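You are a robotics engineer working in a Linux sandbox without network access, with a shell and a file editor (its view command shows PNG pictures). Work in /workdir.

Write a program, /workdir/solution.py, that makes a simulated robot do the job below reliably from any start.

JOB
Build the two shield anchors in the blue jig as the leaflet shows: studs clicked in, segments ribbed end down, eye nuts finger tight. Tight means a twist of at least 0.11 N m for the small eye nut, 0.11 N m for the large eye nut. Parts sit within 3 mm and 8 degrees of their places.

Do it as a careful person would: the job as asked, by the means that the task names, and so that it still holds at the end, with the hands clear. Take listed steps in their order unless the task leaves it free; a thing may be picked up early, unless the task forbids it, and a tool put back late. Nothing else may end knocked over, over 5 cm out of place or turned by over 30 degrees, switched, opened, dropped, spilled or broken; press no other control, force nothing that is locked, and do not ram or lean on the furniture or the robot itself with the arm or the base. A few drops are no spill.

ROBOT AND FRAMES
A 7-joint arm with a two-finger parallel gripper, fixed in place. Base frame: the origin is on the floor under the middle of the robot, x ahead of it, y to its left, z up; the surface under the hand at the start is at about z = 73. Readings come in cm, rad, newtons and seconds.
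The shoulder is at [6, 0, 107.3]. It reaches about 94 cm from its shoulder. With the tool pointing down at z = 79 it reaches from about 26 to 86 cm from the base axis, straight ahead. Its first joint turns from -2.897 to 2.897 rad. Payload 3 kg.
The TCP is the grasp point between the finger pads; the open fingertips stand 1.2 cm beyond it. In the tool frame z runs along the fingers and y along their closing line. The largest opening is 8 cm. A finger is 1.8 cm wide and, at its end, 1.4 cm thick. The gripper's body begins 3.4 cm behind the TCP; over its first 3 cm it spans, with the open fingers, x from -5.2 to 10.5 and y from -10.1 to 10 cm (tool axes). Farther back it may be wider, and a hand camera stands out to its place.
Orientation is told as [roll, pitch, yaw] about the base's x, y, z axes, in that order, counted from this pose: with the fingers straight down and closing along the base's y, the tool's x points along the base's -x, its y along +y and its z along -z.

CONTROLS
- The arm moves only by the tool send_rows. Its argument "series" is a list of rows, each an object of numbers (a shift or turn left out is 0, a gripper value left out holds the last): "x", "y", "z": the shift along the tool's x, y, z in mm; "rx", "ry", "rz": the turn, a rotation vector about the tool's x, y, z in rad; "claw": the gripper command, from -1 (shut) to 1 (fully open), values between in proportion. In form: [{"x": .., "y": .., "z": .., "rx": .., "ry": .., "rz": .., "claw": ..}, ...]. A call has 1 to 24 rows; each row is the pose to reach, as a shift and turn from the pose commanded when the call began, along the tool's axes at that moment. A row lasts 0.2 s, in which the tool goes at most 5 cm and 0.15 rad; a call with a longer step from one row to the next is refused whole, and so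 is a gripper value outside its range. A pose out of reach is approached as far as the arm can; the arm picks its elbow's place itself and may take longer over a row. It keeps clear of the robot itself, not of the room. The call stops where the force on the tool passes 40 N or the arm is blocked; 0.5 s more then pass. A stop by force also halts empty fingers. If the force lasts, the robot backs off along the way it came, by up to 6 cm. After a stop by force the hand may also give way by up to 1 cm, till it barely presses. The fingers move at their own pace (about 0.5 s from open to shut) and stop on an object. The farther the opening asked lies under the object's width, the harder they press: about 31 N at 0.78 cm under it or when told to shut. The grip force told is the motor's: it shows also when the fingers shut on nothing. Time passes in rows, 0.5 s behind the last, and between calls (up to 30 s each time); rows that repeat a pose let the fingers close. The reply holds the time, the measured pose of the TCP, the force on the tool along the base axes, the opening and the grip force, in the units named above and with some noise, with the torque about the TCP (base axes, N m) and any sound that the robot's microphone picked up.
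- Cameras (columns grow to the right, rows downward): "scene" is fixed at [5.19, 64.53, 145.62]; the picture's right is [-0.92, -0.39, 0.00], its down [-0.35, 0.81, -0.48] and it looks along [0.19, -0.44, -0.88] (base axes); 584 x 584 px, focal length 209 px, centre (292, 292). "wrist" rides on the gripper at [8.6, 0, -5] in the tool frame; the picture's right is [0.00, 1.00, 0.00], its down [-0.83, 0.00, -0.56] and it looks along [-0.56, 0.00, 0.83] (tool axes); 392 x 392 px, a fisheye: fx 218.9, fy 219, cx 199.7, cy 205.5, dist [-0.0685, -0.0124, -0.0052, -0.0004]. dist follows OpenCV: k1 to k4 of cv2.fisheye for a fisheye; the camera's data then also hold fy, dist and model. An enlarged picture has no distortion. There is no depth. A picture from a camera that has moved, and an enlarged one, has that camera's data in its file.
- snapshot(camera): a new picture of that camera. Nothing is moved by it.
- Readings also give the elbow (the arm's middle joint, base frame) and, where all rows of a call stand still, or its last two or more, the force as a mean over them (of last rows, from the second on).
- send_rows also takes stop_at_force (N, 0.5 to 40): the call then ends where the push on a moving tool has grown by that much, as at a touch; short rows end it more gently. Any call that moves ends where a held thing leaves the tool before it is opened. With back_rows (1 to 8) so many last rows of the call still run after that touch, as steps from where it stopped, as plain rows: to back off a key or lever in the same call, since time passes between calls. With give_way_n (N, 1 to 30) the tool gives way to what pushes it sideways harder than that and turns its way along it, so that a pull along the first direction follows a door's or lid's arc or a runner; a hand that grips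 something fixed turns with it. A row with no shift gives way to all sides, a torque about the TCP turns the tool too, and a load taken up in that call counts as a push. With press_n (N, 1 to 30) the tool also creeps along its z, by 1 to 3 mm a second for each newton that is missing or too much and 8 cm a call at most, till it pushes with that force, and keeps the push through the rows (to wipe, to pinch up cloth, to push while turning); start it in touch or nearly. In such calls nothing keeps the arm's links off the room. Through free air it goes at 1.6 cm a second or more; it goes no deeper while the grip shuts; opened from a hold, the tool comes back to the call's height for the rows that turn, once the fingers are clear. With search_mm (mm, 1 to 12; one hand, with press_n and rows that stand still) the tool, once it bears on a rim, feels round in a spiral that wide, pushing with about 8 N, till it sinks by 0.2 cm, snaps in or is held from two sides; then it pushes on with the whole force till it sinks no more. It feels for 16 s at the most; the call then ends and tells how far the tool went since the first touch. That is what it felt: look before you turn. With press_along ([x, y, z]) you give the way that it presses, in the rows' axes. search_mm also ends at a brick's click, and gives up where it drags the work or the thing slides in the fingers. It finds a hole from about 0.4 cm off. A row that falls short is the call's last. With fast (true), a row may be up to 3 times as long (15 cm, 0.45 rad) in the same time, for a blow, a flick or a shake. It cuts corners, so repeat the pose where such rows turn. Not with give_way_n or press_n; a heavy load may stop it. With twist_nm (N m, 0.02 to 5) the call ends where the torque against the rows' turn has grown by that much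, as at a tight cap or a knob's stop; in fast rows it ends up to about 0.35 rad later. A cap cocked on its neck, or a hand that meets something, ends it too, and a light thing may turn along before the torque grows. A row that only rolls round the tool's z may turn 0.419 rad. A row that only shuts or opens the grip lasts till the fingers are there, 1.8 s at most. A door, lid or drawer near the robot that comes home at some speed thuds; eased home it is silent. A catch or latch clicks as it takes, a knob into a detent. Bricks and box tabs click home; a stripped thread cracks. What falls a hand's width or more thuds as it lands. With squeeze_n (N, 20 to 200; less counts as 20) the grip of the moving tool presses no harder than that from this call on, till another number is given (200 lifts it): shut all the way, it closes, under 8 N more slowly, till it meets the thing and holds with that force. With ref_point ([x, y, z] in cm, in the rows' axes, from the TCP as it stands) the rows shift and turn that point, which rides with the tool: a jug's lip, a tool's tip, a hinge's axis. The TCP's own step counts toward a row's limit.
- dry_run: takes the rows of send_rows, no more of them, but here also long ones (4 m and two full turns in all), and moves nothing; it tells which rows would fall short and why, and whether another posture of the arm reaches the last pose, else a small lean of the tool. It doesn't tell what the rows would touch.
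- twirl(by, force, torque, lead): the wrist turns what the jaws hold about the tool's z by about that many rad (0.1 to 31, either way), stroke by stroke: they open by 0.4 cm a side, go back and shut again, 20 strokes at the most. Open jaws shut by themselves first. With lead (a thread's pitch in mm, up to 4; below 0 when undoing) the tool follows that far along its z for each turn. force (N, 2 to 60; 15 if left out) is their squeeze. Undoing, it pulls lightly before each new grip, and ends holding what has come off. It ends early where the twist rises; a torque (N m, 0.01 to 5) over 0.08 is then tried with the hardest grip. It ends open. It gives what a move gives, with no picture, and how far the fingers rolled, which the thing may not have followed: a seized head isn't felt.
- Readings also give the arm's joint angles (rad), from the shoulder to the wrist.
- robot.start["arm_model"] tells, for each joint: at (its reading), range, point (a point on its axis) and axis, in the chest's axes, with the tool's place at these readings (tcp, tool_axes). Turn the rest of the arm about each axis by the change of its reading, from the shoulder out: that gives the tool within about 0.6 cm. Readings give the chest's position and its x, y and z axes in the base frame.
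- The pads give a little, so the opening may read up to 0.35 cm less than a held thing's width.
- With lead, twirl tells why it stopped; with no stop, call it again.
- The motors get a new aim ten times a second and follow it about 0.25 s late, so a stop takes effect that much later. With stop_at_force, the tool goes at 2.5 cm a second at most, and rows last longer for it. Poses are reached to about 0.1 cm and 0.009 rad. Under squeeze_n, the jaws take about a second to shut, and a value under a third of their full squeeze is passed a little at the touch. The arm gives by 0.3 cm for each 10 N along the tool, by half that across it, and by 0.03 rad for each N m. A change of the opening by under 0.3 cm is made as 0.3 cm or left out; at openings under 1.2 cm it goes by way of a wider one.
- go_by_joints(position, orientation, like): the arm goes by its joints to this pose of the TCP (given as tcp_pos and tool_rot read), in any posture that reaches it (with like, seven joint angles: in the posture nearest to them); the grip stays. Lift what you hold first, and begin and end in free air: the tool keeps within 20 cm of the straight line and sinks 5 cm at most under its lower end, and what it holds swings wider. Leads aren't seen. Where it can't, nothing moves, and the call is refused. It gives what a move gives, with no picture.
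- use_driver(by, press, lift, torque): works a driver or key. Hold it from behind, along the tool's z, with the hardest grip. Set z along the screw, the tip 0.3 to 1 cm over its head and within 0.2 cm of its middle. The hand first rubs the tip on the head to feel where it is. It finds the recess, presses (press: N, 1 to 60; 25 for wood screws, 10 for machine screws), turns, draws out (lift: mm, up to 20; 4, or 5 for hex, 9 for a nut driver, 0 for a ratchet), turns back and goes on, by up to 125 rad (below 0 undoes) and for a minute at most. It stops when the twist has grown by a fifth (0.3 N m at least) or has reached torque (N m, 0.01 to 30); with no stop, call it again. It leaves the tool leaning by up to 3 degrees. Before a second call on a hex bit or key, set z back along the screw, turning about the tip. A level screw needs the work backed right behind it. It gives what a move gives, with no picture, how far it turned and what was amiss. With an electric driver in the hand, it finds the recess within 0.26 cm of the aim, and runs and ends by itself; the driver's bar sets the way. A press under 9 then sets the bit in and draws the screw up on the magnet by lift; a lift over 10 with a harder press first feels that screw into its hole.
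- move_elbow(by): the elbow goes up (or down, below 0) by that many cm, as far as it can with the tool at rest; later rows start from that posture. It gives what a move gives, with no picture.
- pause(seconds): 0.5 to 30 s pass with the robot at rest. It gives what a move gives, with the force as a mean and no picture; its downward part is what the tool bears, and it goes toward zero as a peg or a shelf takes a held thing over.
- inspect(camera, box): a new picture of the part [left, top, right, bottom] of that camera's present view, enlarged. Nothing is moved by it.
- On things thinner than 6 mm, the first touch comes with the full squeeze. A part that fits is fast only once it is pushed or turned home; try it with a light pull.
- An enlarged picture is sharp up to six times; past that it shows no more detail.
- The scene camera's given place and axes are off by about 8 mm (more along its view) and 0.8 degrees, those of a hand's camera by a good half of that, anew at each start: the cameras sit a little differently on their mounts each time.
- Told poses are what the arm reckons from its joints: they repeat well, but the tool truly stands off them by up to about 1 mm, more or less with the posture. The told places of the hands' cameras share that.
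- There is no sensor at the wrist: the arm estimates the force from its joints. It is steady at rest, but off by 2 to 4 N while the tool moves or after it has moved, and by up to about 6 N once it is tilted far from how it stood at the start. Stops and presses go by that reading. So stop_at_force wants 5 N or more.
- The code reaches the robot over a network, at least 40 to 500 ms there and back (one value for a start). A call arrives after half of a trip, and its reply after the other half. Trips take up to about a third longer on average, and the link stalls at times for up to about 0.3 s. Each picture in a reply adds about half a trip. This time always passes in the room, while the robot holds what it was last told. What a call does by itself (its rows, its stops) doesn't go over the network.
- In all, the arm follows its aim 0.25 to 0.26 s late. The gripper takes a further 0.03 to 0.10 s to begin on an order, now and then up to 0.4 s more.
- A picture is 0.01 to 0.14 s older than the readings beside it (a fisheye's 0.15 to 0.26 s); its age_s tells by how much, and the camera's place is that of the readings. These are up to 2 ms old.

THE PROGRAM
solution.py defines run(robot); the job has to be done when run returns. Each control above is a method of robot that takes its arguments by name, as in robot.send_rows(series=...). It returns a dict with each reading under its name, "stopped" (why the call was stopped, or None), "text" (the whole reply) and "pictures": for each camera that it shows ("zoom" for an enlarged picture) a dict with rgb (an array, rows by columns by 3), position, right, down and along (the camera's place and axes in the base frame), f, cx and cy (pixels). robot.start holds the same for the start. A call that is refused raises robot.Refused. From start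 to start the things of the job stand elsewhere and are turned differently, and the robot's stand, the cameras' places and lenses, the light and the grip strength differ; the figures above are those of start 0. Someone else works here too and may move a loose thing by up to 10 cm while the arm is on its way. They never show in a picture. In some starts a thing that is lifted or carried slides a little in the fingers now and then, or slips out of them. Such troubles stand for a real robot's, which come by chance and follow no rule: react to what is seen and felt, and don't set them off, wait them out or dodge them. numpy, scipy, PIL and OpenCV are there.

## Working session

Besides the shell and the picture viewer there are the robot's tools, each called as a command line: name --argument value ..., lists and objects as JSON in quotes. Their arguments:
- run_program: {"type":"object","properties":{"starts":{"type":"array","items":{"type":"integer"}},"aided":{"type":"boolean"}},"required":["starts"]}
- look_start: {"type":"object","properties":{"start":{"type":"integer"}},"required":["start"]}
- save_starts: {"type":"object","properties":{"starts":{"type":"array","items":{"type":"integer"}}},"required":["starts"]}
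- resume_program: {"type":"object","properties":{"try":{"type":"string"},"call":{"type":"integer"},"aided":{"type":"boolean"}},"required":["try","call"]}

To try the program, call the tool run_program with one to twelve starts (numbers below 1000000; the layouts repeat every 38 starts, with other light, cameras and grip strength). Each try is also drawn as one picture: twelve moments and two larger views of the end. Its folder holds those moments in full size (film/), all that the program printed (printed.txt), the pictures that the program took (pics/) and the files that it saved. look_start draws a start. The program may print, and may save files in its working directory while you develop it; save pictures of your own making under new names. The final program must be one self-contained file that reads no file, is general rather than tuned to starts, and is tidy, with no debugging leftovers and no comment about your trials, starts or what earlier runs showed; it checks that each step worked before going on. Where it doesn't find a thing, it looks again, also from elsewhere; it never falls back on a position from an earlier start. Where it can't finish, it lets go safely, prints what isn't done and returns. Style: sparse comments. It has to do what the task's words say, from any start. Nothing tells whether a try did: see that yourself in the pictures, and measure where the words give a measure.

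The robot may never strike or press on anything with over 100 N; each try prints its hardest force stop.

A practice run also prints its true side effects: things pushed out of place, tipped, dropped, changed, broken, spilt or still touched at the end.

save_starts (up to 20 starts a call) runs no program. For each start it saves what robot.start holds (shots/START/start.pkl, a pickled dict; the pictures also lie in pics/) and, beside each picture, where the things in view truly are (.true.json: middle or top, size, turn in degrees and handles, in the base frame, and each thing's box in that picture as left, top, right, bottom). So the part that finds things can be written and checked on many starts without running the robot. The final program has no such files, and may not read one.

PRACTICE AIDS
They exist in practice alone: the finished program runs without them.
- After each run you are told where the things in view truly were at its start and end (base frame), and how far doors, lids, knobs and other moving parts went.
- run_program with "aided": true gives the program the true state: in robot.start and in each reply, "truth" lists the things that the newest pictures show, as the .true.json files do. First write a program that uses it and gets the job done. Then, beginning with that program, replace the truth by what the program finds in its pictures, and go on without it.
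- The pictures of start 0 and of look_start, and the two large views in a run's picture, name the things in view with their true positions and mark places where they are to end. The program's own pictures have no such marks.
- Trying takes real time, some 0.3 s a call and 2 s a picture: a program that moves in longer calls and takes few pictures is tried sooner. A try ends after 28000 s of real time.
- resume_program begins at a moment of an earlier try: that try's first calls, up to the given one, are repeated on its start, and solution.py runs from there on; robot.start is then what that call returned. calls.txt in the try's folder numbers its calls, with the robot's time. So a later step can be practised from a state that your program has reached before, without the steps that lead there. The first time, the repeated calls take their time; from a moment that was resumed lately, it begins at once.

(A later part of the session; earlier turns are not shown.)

```bash
cd /workdir && cat src/j_job.py
```

```text
# ---------------------------------------------------------------- handling parts

class Handler:
    """Picks loose parts up, carries them and lets them go."""

    def __init__(self, bench):
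        self.bench, self.arm = bench, bench.arm
        self.failed, self.parked = [], []

    def doubt(self, part, why):
        """Strikes the part off the known ones, so that it is looked for anew."""
        self.bench.loose.remove(part)
        self.bench.refuted.append(part)
        return Lost(f"the {part.shape.name} {why}", part.middle)

    def review(self, part, pictures):
        """Looks at a loose part once more and notes its pose."""
        bench = self.bench
        pictures.append(self.arm.look(part.middle, part.shape.reach + 0.7))
        others, spread = bench.around(part.middle, part), rest_spread(part)
        seen = search([part], pictures[-1:], grid((0.6, 0.6, 0), 0.12), spread, others)
        if seen.score < SEEN:
            seen = best_of([seen, settle(part, pictures, others)])
        if seen.score < STILL_THERE:
            raise self.doubt(part, "has moved")
        if len(pictures) < 3 and lookalikes(seen):
            rival = search(lookalikes(seen), pictures[-1:], grid((0.36, 0.36, 0), 0.12), spread, others)
            seen = rival if rival.score > seen.score + 0.05 else seen
        both = fit(seen, pictures, spread, others)
        bench.loose.remove(part)
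        bench.loose.append(levelled(both if both.score > seen.score - 0.12 else seen, bench.fixed))
        return bench.loose[-1]

    def seize(self, plan):
        """False if the part proves to lie otherwise than the plan took it to."""
        arm, bench, part = self.arm, self.bench, plan.part
        grasp, goal, pictures = part.pose.inv() @ plan.station.pose, plan.station.pose, []
        self.failed.append(plan.grasp)
        bench.travel(plan.station.hover, plan.station.q)
        arm.grip(8)
        for stage in range(3):
            if stage == 1:
                arm.move(goal.shifted(plan.vantage * EZ), 10)
            elif stage == 2:
                arm.grip(plan.opening)
                if arm.move(goal.shifted(2 * EZ), stop_at_force=10):
                    arm.trim()
                    arm.move(goal.shifted(-0.25 * plan.low * EZ), 1, stop_at_force=7)
            part = self.review(part, pictures)
            goal = part.pose @ grasp
            goal.p[2] = max(goal.p[2], plan.floor)
            if not near(goal, plan.station.pose, 0.6, 0.2):
                return False
        if arm.tool.p[2] > goal.p[2] + 0.4:
            return False
        if not near(goal, arm.tool, 0.2, 0.07) and not plan.low:
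            arm.trim()
            arm.move(goal, 1, stop_at_force=7)
        for squeeze in sorted({GENTLE, plan.squeeze}):
            arm.grip(0, squeeze_n=squeeze)
            if abs(arm.opening - plan.grasp.width + 0.05) > 0.4:
                arm.grip(plan.opening)
                raise self.doubt(part, "wasn't gripped")
        bench.loose.remove(part)
        bench.held = centred(Body(part.shape, arm.tool.inv() @ part.pose), plan.grasp.pose.p)
        return True

    def pick(self, plan):
        if self.seize(plan):
            self.arm.move(self.arm.aim.shifted(3 * EZ), 4)
            self.bench.rise()
            self.check_held()
        return bool(self.bench.held)

    def check_held(self):
        """Measures how the held part sits in the fingers."""
        arm, bench = self.arm, self.bench
        bench.check_hold()
        shape = bench.held.shape
        picture = arm.look(arm.tool(bench.held.middle), shape.reach + 0.6)
        tool = picture.fingers.pose
        guess = Body(shape, tool @ bench.held.pose)
        others = bench.around(guess.middle)
        steady = fit(guess, [picture], (0.05, 0.05, 0.03, 0.012, 0.015, 0.02), others, 0.2, tool.R)
        swung = [guess.turned(a * DEG * tool.R[:, 1], tool(0.5 * EZ)) for a in range(-32, 33, 4)]
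        rolled = lookalikes(guess) if shape.kind == "eye nut" else []
        spread = (0.3, 0.05, 0.3, 0.1, 0.1, 0.1) if rolled else (0.3, 0.05, 0.3, 0.02, 0.1, 0.03)
        slid = search(swung + rolled, [picture], grid((1.2, 0, 1.2), 0.12) @ tool.R.T, spread, others, tool.R)
        better = slid.score > steady.score + 0.04 + 0.08 * min(norm(slid.middle - guess.middle), 1)
        mistaken = shape.kind == "segment" and any(overlap(slid, other) for other in bench.built)
        seen = slid if better and not mistaken else steady
        if seen.score > STILL_THERE:
            bench.held = Body(shape, tool.inv() @ seen.pose, seen.score)

    def carry(self, targets):
        """Carries the held part to above one of the target poses, and returns that one."""
        bench = self.bench
        for _ in range(3):
            station = bench.planner.put(bench.held, targets)
            if station:
                bench.travel(station.hover, station.q)
                self.check_held()
                if near(self.tool_for(targets[station.index]), station.pose, 1.0, 0.15):
                    return targets[station.index]
        raise Lost(f"the {bench.held.shape.name} has turned in the fingers", self.arm.tool.p)

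    def tool_for(self, target, height=0.0):
        return target.shifted(height * EZ) @ self.bench.held.pose.inv()

    def slant(self):
        return (self.arm.tool @ self.bench.held.pose).z * (1, 1, 0)

    def height_over(self, target):
        self.bench.check_hold()
        return self.arm.tool(self.bench.held.pose.p)[2] - target.p[2]

    def bring(self, target, height):
        """Brings the held part down through free air to exactly that height over the target."""
        self.arm.move(self.tool_for(target, height + 1.4), 8)
        self.check_held()
        for above in (0.6, 0):
            self.arm.trim()
            self.arm.move(self.tool_for(target, height + above), 1.5)

    def lower(self, target, height=-0.3, speed=1.0):
        """Lowers the held part until it bears on something, and tells its height over the target."""
        self.bench.check_hold()
        self.arm.trim()
        self.arm.move(self.tool_for(target, height), speed, stop_at_force=7)
        return self.height_over(target)

    def press(self, target, force, **options):
        arm = self.arm
        arm.rows([arm.aim] * 5, press_n=force, press_along=(-arm.aim.R[2]).tolist(), **options)
        return self.height_over(target)

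    def let_go(self):
        """Opens the fingers, draws them clear, and returns the part as it was left."""
        arm, bench = self.arm, self.bench
        part, bench.held = Body(bench.held.shape, arm.tool @ bench.held.pose), None
        arm.grip(arm.opening + (0.7 if part.shape.kind == "segment" else 1.6))
        arm.move(arm.aim @ BACK_OFF, 6)
        bench.rise(max(bench.frame.local(part.points)[:, 2].max() + 3 - SAFE_HEIGHT, 0))
        return part

    def parkings(self, shape):
        """Sets of free places for a part; one that lies doesn't point away from the robot."""
        spots = list(self.bench.planner.free_spots(3, self.parked[:-1]))
        return [[pose.shifted(spot) for spot in spots for pose in poses
                 if pose.z @ heading(self.arm.kin.bearing(spot)) < 0.4] for poses in lay_downs(shape)]

    def park(self):
        """Puts the held part down at a free place, at a slant if it can't be held level there."""
        bench = self.bench
        shape = bench.held.shape
        slanted = [resting(shape, tool_axes(yaw * DEG, lean * DEG) @ bench.held.pose.R).shifted(spot)
                   for spot in bench.planner.free_spots(3) for yaw in range(0, 360, 30) for lean in (0, -15, 15)]
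        for targets in (self.parkings(shape)[0], slanted):
            if bench.planner.put(bench.held, targets):
                return self.set_down(targets)
        raise Stuck(f"there is no place for the {shape.name}")

    def set_down(self, targets):
        target = self.carry(targets)
        self.parked.append(target.p)
        self.bring(target, 0.8)
        self.lay(target)

    def drag(self, shift):
        arm = self.arm
        arm.move(arm.aim.shifted(0.5 * EZ), 2)
        arm.move(arm.aim.shifted(shift), stop_at_force=10)
        self.lay(arm.tool.shifted(-0.5 * EZ) @ self.bench.held.pose)

    def shove(self, plan):
        arm, bench, start = self.arm, self.bench, plan.station.pose
        bench.travel(plan.station.hover, plan.station.q)
        arm.grip(8)
        part = self.review(plan.part, [])
        if not near(part.pose, plan.part.pose, 0.5, 0.2):
            return
        self.parked.append(part.middle + plan.way - unit(plan.way))
        arm.grip(plan.opening)
        if arm.move(start.shifted(3 * EZ), 10):
            arm.move(start.shifted(-0.8 * plan.on_top * EZ), 1, stop_at_force=7)
        if arm.tool.p[2] < start.p[2] + 0.4:
            arm.move(arm.aim.shifted(-0.15 * plan.on_top * EZ), 1)
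            arm.move(arm.aim.shifted(plan.way), 2, stop_at_force=12)
            arm.move(arm.aim.shifted(0.6 * EZ - 0.4 * unit(plan.way) * (not plan.on_top)), 2)
        bench.loose.remove(part)
        raise Lost(f"the {part.shape.name} had to be shoved", part.middle + plan.way)

    def lay(self, target):
        self.lower(target)
        self.bench.loose.append(levelled(Body(self.let_go().shape, target), self.bench.fixed, 1.5))


# ---------------------------------------------------------------- building the anchors

class Builder(Handler):
    TRIES = 30
    SNUG, TIGHT = 0.3, 0.45
    WRIST_END = 1.2

    def __init__(self, bench):
        super().__init__(bench)
        self.scout = Scout(bench)
        self.tight = []

    def build(self):
        self.scout.find_jig()
        self.scout.find_furniture()
        self.scout.complete()
        for kind in PARTS[0]:
            self.make_room()
            for parts in PARTS:
                {"segment": self.fill, "band": self.bind}.get(kind, self.mount)(parts[kind])
                if kind == "eye nut":
                    self.tighten(self.bench.built[-1])

    def fill(self, shape):
        """Mounts an anchor's segments until all three are felt to be there."""
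        for _ in range(4):
            for _ in self.free_seats(shape):
                self.mount(shape)
            if self.all_there(shape):
                return
        raise Stuck(f"a {shape.name} doesn't stay in its place")

    def bind(self, shape):
        """Mounts a band. If that unseats a segment, the band comes off again and the segment goes back."""
        segment = PARTS[shape.size]["segment"]
        for _ in range(4):
            self.gather(segment)
            self.mount(shape)
            if self.all_there(segment):
                return
            self.unbind(shape)
            self.fill(segment)
        raise Stuck(f"the {shape.name} couldn't be fitted")

    def unbind(self, shape):
        bench, seat = self.bench, seats(self.bench.frame, shape)[0]
        for _ in range(8):
            if bench.missing()[shape]:
                self.locate(shape)
            band = next(part for part in bench.built + bench.loose if part.shape is shape)
            if norm((band.middle - seat.p)[:2]) > 2:
                return
            if band in bench.built:
                bench.built.remove(band)
                bench.loose.append(band)
            try:
                bench.cramped |= not self.shift([band])
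            except Lost as loss:
                self.recover(loss)
        raise Stuck(f"the {shape.name} couldn't be taken off again")

    def top_of(self, size, kind):
        shape = PARTS[size][kind]
        return seats(self.bench.frame, shape)[0].p[2] + shape.height

    def free_seats(self, shape):
        taken = [body.middle for body in self.bench.built if body.shape is shape]
        return [seat for seat in seats(self.bench.frame, shape)
                if all(norm(seat(shape.middle) - middle) > 1 for middle in taken)]

    def targets(self, shape):
        """The poses at which the hand leaves a part."""
        free = self.free_seats(shape)
        z = {"band": self.top_of(shape.size, "segment") - 1.6,
             "eye nut": self.top_of(shape.size, "stud") - 0.7}.get(shape.kind, free[0].p[2])
        return [Pose((*seat.p[:2], z), seat.R) for seat in free]

    def make_room(self):
        """Moves aside the parts that the anchors would come to hem in."""
        bench = self.bench
        anchors = [Body(parts[kind], seats(bench.frame, parts[kind])[0])
                   for parts in PARTS for kind in ("stud", "washer")]
        nuts = [Body(PARTS[0]["eye nut"], seat) for seat in seats(bench.frame, PARTS[0]["eye nut"])[:12:2]]

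        def hemmed(part):
            later = anchors + nuts * (part.shape is PARTS[1]["eye nut"])
            plan = bench.planner_with([*later, part]).plan(part)
            return not plan or plan.cost > 4

        for _ in range(self.TRIES):
            close = [part for part in bench.loose if norm(part.middle - bench.frame.p) < 20]
            try:
                if not self.shift([part for part in close if part.shape.kind != "stud" and hemmed(part)]):
                    return
            except Lost as loss:
                self.recover(loss)

    def shift(self, parts):
        """Tries to move one of the parts, or else one that is in its way, to a handier place."""
        return any(way(part) for way in (self.lift_away, self.clear_around, self.drag_away) for part in parts)

    def lift_away(self, part):
        planner = self.bench.planner
        for targets in self.parkings(part.shape) if planner.plan(part) else []:
            plan = planner.plan(part, targets, CARRY, self.failed)
            if plan:
                if self.pick(plan):
                    self.set_down(targets)
                    self.failed.pop()
                return True
        return False

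    def clear_around(self, part):
        bench = self.bench
        others = [other for other in bench.loose if 0 < norm(other.middle - part.middle) < 14]
        others.sort(key=lambda other: norm(other.middle - part.middle) - 2 * other.middle[2])
        return bench.planner_with([*bench.built, part]).plan(part) and any(map(self.lift_away, others))

    def drag_away(self, part):
        bench = self.bench
        plan = bench.planner.plan(part, None, DRAG, self.failed)
        others = [other for other in bench.loose + bench.built if other is not part]
        for shift in bench.planner_with(others).drags(plan) if plan else []:
            moved = Body(part.shape, part.pose.shifted(shift))
            if bench.planner_with([*others, moved]).plan(moved):
                if self.seize(plan):
                    self.drag(shift)
                return True
        return False

    def shove_away(self, part):
        """Shoves the part to where it can be gripped, or else toward the open."""
        bench = self.bench
        others = [other for other in bench.loose + bench.built if other is not part]
        bare, first = bench.planner_with(others), None
        shifts = [far * heading(k * np.pi / 8) for k in range(16) for far in (2, 4, 7)]
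        shifts = [x for x in shifts if sum(norm(part.middle + x - place) < 1.5 for place in self.parked) < 2]
        ways = itertools.product(shifts, {False, part.shape.kind not in ("band", "eye nut")})
        for shift, on_top in sorted(ways, key=lambda way: 1.5 * way[1] - bare.merit(part.middle + way[0])):
            moved = Body(part.shape, part.pose.shifted(shift))
            if plan := bench.planner.shove(part, shift, bare, on_top):
                first = first or plan
                if bench.planner_with([*others, moved]).plan(moved):
                    return self.shove(plan)
        if not first:
            raise self.doubt(part, "can't be gripped where it lies")
        self.shove(first)

    def locate(self, shape):
        """The loose parts of a shape, looked for if need be; none if a lost one proves to be in its place."""
        bench = self.bench
        if bench.missing()[shape] and self.lodged(shape):
            return []
        if not any(part.shape is shape for part in bench.loose):
            self.scout.complete()
        if parts := [part for part in bench.loose if part.shape is shape]:
            return parts
        raise Stuck(f"a {shape.name} wasn't found")

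    def mount(self, shape):
        bench = self.bench
        self.failed, self.parked = [], []
        for attempt in range(self.TRIES):
            parts = self.locate(shape)
            if not parts:
                return
            plans = [bench.planner.plan(part, self.targets(shape), FIT, self.failed) for part in parts]
            plan = min(filter(None, plans), key=lambda plan: (plan.part.pose.z[2] > 0.7, plan.cost), default=None)
            try:
                if not plan and not self.shift(parts):
                    if bench.cramped:
                        self.shove_away(parts[attempt % len(parts)])
                    bench.cramped = True
                if plan and self.pick(plan):
                    self.offer(shape)
                    part, bench.cramped = self.let_go(), False
                    if self.confirm(part):
                        return
                    raise Lost(f"the {shape.name} isn't in its place", part.middle)
            except Lost as loss:
                self.recover(loss)
        raise Stuck(f"the {shape.name} couldn't be fitted")

    def recover(self, loss):
        arm, bench = self.arm, self.bench
        message, place = loss.args
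        print(message)
        for attempt in itertools.count():
            if not bench.held or arm.empty:
                break
            if attempt == 4:
                raise Stuck(message)
            try:
                self.park()
                place = bench.loose.pop().middle
            except Lost:
                place = arm.tool.p
        bench.held = None
        bench.rise()
        arm.grip(8)
        self.scout.search_near(place)

    def offer(self, shape):
        """Inserts the held part. Where it catches, the aim goes to the side that was held up, or else round about."""
        nudge = np.zeros(3)
        for attempt in range(6):
            target = self.carry(self.targets(shape))
            if self.insert(shape, target.shifted(nudge)):
                return
            if norm(self.slant()) > 0.07:
                nudge = 0.7 * nudge - 0.08 * unit(self.slant())
            else:
                nudge = 0.1 * heading(2.4 * attempt)
        raise Lost(f"the {shape.name} didn't go on", target.p)

    def insert(self, shape, target):
        arm = self.arm
        cup, tip = self.bench.frame.p[2] + CUP_TOP - target.p[2], self.top_of(shape.size, "stud") - target.p[2]
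        if shape.kind == "stud":
            self.bring(target, cup + 0.3)
            arm.sounds.clear()
            if self.lower(target) < 0.7 or self.press(target, 10) < 1.1:
                for force in (18, 24, 30, 30):
                    if not arm.heard("snap"):
                        self.press(target, force)
            return arm.heard("snap")
        if shape.kind == "segment":
            self.bring(target.shifted(0.7 * target.R[:, 0]), cup + 1.2)
            arm.move(self.tool_for(target, cup + 0.4), 3)
            if self.lower(target) > cup - 0.3:
                self.press(target, 8, search_mm=3)
            return self.height_over(target) < cup - 0.3
        if shape.kind == "band":
            self.bring(target, tip + 0.2)
            self.lower(target, 1.9, 2)
            if self.lower(target, 0, 0.6) > 1:
                self.press(target, 8, search_mm=6)
            if not self.sunk(target, 1.3):
                for height in (self.height_over(target) + 0.6, tip):
                    arm.move(self.tool_for(target, height), 1)
                return False
            if self.lower(target, -0.6) > 0:
                self.press(target, 15)
            return self.height_over(target) < -0.3 or self.sunk(target, 0.6)
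        mouth = tip - (0.9 if shape.kind == "ferrule" else 0)
        self.bring(target, mouth + 0.25)
        self.lower(target, mouth - (0.9 if shape.kind == "eye nut" else 0.55), 0.6)
        if not self.sunk(target, mouth - 0.3):
            return False
        if shape.kind != "eye nut" and self.lower(target) > 0.25:
            self.press(target, 15)
        return True

    def sunk(self, target, height):
        self.check_held()
        return self.height_over(target) < height and norm(self.slant()) < 0.12

    def observe(self, part, margin, sides):
        """Pictures of a part's place in the jig; those of a segment show its outer side."""
        facing = np.arctan2(*-part.pose.R[1::-1, 0]) if part.shape.kind == "segment" else None
        self.arm.grip(8)
        with self.bench.minding(part):
            return self.bench.look_at(part.middle, part.shape.reach + margin, 22, sides, 7, facing)

    def lodged(self, shape):
        """Looks for a lost part on its anchor. True if it is in its place; if it hangs there, it is noted as loose."""
        bench, least = self.bench, SEEN + 0.05 * (shape.kind == "segment")
        for seat in self.free_seats(shape)[:3 if shape.kind == "segment" else 1]:
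            home = Body(shape, seat)
            pictures, others = self.observe(home, 4, (-30, 30)), bench.around(home.middle)
            tilts = {"stud": (3, 6), "segment": (4, 9)}.get(shape.kind, (12, 26))
            guesses = [home.turned(tilt * DEG * heading(k * np.pi / 4)) for tilt in tilts for k in range(8)]
            guesses += [home.turned(a * DEG * EZ) for a in range(0, 180 if shape.kind == "eye nut" else 1, 10)]
            guesses += lookalikes(home)
            shifts = grid((0.75, 0.75, 3), 0.15) + 2.85 * EZ
            seen = search(guesses, pictures, shifts, (0.3, 0.3, 0.3, 0.1, 0.1, 0.2), others)
            if seen.score > least and looks_right(seen, pictures, others, self.scout.warmth):
                if shape.kind != "stud" and seen.pose.z[2] > 0.99 and self.confirm(seen, LIKELY):
                    return True
                bench.loose.append(seen)
                break
        return False

    def gauge(self, stud):
        """Measures a fitted stud from all sides, and corrects the jig's place by it."""
        arm, bench, sights = self.arm, self.bench, []
        above = Pose((*stud.pose.p[:2], bench.frame.p[2] + SAFE_HEIGHT + 1.5), tool_axes(arm.kin.bearing(stud.pose.p)))
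        for yaw in (-90, 0, 90, 180):
            with bench.minding(stud):
                arrived = bench.go([above.turned(rot(yaw * DEG * EZ))])
            if arrived:
                arm.grip(8)
                sights.append(search([stud], [arm.look(stud.middle + 4 * EZ, 2.8)], grid((0.5, 0.5, 0), 0.05),
                                     (0.3, 0.3, 0.01, 0.002, 0.002, 0.1), bench.fixed[:1]))
        if not sights or np.median([sight.score for sight in sights]) < STILL_THERE:
            return False
        offset = np.mean([sight.pose.p - stud.pose.p for sight in sights], 0)
        bench.built.append(Body(stud.shape, stud.pose.shifted(offset)))
        bench.frame = bench.fixed[0].pose = bench.frame.shifted(offset / len(bench.built))
        return True

    def confirm(self, part, least=STILL_THERE):
        """Checks by eye that the part sits in its place."""
        bench, shape = self.bench, part.shape
        places = self.targets(shape) if shape.kind == "eye nut" else self.free_seats(shape)
        home = Body(shape, min(places, key=lambda place: norm(rotvec(place.R @ part.pose.R.T))))
        if shape.kind == "stud":
            return self.gauge(home)
        guesses = [home.turned(a * DEG * EZ) for a in range(0, 180 if shape.kind == "eye nut" else 1, 8)]
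        seen = search(guesses, self.observe(home, 2, [0]), grid((0.2, 0.2, 1.5), 0.1),
                      (0.06, 0.06, 0.3, 0.04, 0.04, 0.1), bench.around(home.middle))
        seated = seen.score > least and norm(seen.middle - home.middle) < 0.55
        if seated:
            bench.built.append(seen)
        return seated

    def embrace(self, shape):
        """Sets the open fingers across the tops of an anchor's segments, square to each of them in turn."""
        arm, bench, opening = self.arm, self.bench, 2 * shape.rim + 2.4
        top = seats(bench.frame, shape)[0] @ Pose((shape.height - 0.3) * EZ, rot(90 * DEG * EZ) @ TOOL_DOWN)
        start = min((top @ turn for turn in spins(6)), key=lambda x: x.R[:, 0] @ heading(bench.kin.bearing(top.p)))
        self.descend(start, opening, shape)
        for turn in (-60, 60, 60):
            self.roll(turn * DEG)
            yield
            arm.grip(opening)
        arm.move(arm.aim.shifted(4 * EZ), 6)

    def descend(self, pose, opening, shape):
        if not self.bench.go([pose.shifted(height * EZ) for height in (5, 7)]):
            raise Stuck(f"the {shape.name} can't be reached in the jig")
        self.arm.move(pose.shifted(1.2 * EZ), 6, opening=opening)
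        self.arm.trim()
        self.arm.move(pose, 4)

    def gather(self, shape):
        """Nudges splayed segments upright; from a squeeze they would spring out again."""
        for _ in self.embrace(shape):
            for gap in (0.9, 0.5, 0.1):
                self.arm.grip(2 * shape.rim + gap)

    def all_there(self, shape):
        """Feels for each segment of an anchor, and looks around for those that are gone."""
        arm, bench = self.arm, self.bench
        segments = [part for part in bench.built if part.shape is shape]
        for _ in self.embrace(shape):
            arm.grip(2 * shape.rim + 0.3)
            arm.grip(2 * shape.rim - 0.8, squeeze_n=GENTLE)
            if arm.opening < 2 * shape.rim - 0.55:
                bench.built.remove(max(segments, key=lambda part: abs(part.pose.R[:, 0] @ arm.tool.R[:, 1])))
        gone = self.free_seats(shape)
        if gone:
            self.recover(Lost(f"a {shape.name} has come out", gone[0].p))
        return not gone

    def roll(self, angle, feed=0.0, step=0.4, **options):
        count = int(abs(angle) / step) + 1
        screws = [Pose(part * feed * EZ, rot(part * angle * EZ)) for part in np.arange(1, count + 1) / count]
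        return self.arm.rows([self.arm.aim @ screw for screw in screws], **options)

    def see_nut(self, nut):
        picture = self.arm.look(nut.middle, nut.shape.reach + 0.5)
        guesses = [nut.turned(a * DEG * EZ) for a in range(0, 180, 6)]
        seen = search(guesses, [picture], grid((0.1, 0.1, 0.8), 0.1), (0.04, 0.04, 0.3, 0.01, 0.01, 0.2))
        if seen.score < STILL_THERE:
            raise Stuck(f"the {nut.shape.name} isn't on its stud")
        yaw = np.arctan2(seen.pose.R[1, 0], seen.pose.R[0, 0])
        return Body(nut.shape, Pose((*nut.pose.p[:2], seen.pose.p[2]), rot(yaw * EZ)), seen.score)

    def tighten(self, nut):
        """Screws the nut down half a turn at a time, until it has withstood the twist twice running."""
        arm, bench, shape = self.arm, self.bench, nut.shape
        seat = seats(bench.frame, shape)[0]
        nut = Body(shape, Pose((*seat.p[:2], nut.pose.p[2]), seat.R))
        grasp = Pose(6.1 * shape.unit * EZ, TOOL_DOWN)
        self.descend(Pose(nut.pose(grasp.p), tool_axes(bench.kin.bearing(seat.p))), 8, shape)
        stops = 0
        for _ in range(24):
            nut = self.see_nut(nut)
            lag = rotvec(arm.tool.R.T @ (nut.pose @ grasp).R)[2]
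            stroke = (self.WRIST_END - arm.q[6] - lag - 1) % np.pi + 1
            self.roll(self.WRIST_END - stroke - arm.q[6])
            arm.grip(0, squeeze_n=FIRM if stops else GENTLE)
            width = arm.opening
            if abs(width - 1.6 * shape.unit) > 0.4:
                stops = 0
            elif stops:
                self.roll(0.7, step=0.08, twist_nm=self.TIGHT)
                stops = 2 * (arm.stopped_by("torque") or arm.opening > width + 0.3)
            else:
                self.roll(stroke, shape.pitch * stroke / (2 * np.pi), twist_nm=self.SNUG)
                stops = int(arm.stopped_by("torque"))
            arm.grip(8)
            if stops == 2:
                break
        seated = self.see_nut(nut).pose.p[2] < seat.p[2] + 0.3
        arm.move(arm.aim.shifted(8 * EZ))
        if stops < 2 or not seated:
            raise Stuck(f"the {shape.name} couldn't be screwed home")
        self.tight.append(shape)

    def withdraw(self):
        """Puts down whatever is still held and raises the hand."""
        arm, bench = self.arm, self.bench
        with contextlib.suppress(Lost, Stuck, arm.robot.Refused):
            if bench.held:
                self.park()
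        with contextlib.suppress(Stuck, arm.robot.Refused):
            if bench.held:
                arm.move(arm.aim.shifted((TABLE_Z - arm.aim.p[2]) * EZ), stop_at_force=7)
                bench.loose.append(self.let_go())
            bench.rise()
            self.scout.put_eye(bench.frame((0, -12, 42)))

    def undone(self):
        unfitted = [*self.bench.missing().elements(), *(part.shape for part in self.bench.loose)]
        slack = [parts["eye nut"] for parts in PARTS if parts["eye nut"] not in self.tight]
        return [f"{shape.name} not fitted" for shape in unfitted] + [f"{shape.name} not tight" for shape in slack]


def run(robot):
    builder = Builder(Bench(Arm(robot)))
    try:
        builder.build()
    except Exception as error:
        print(f"Stopped: {error}.")
    builder.withdraw()
    print("Not done: " + "; ".join(builder.undone()) if builder.undone() else "Both anchors are built and tight.")
```

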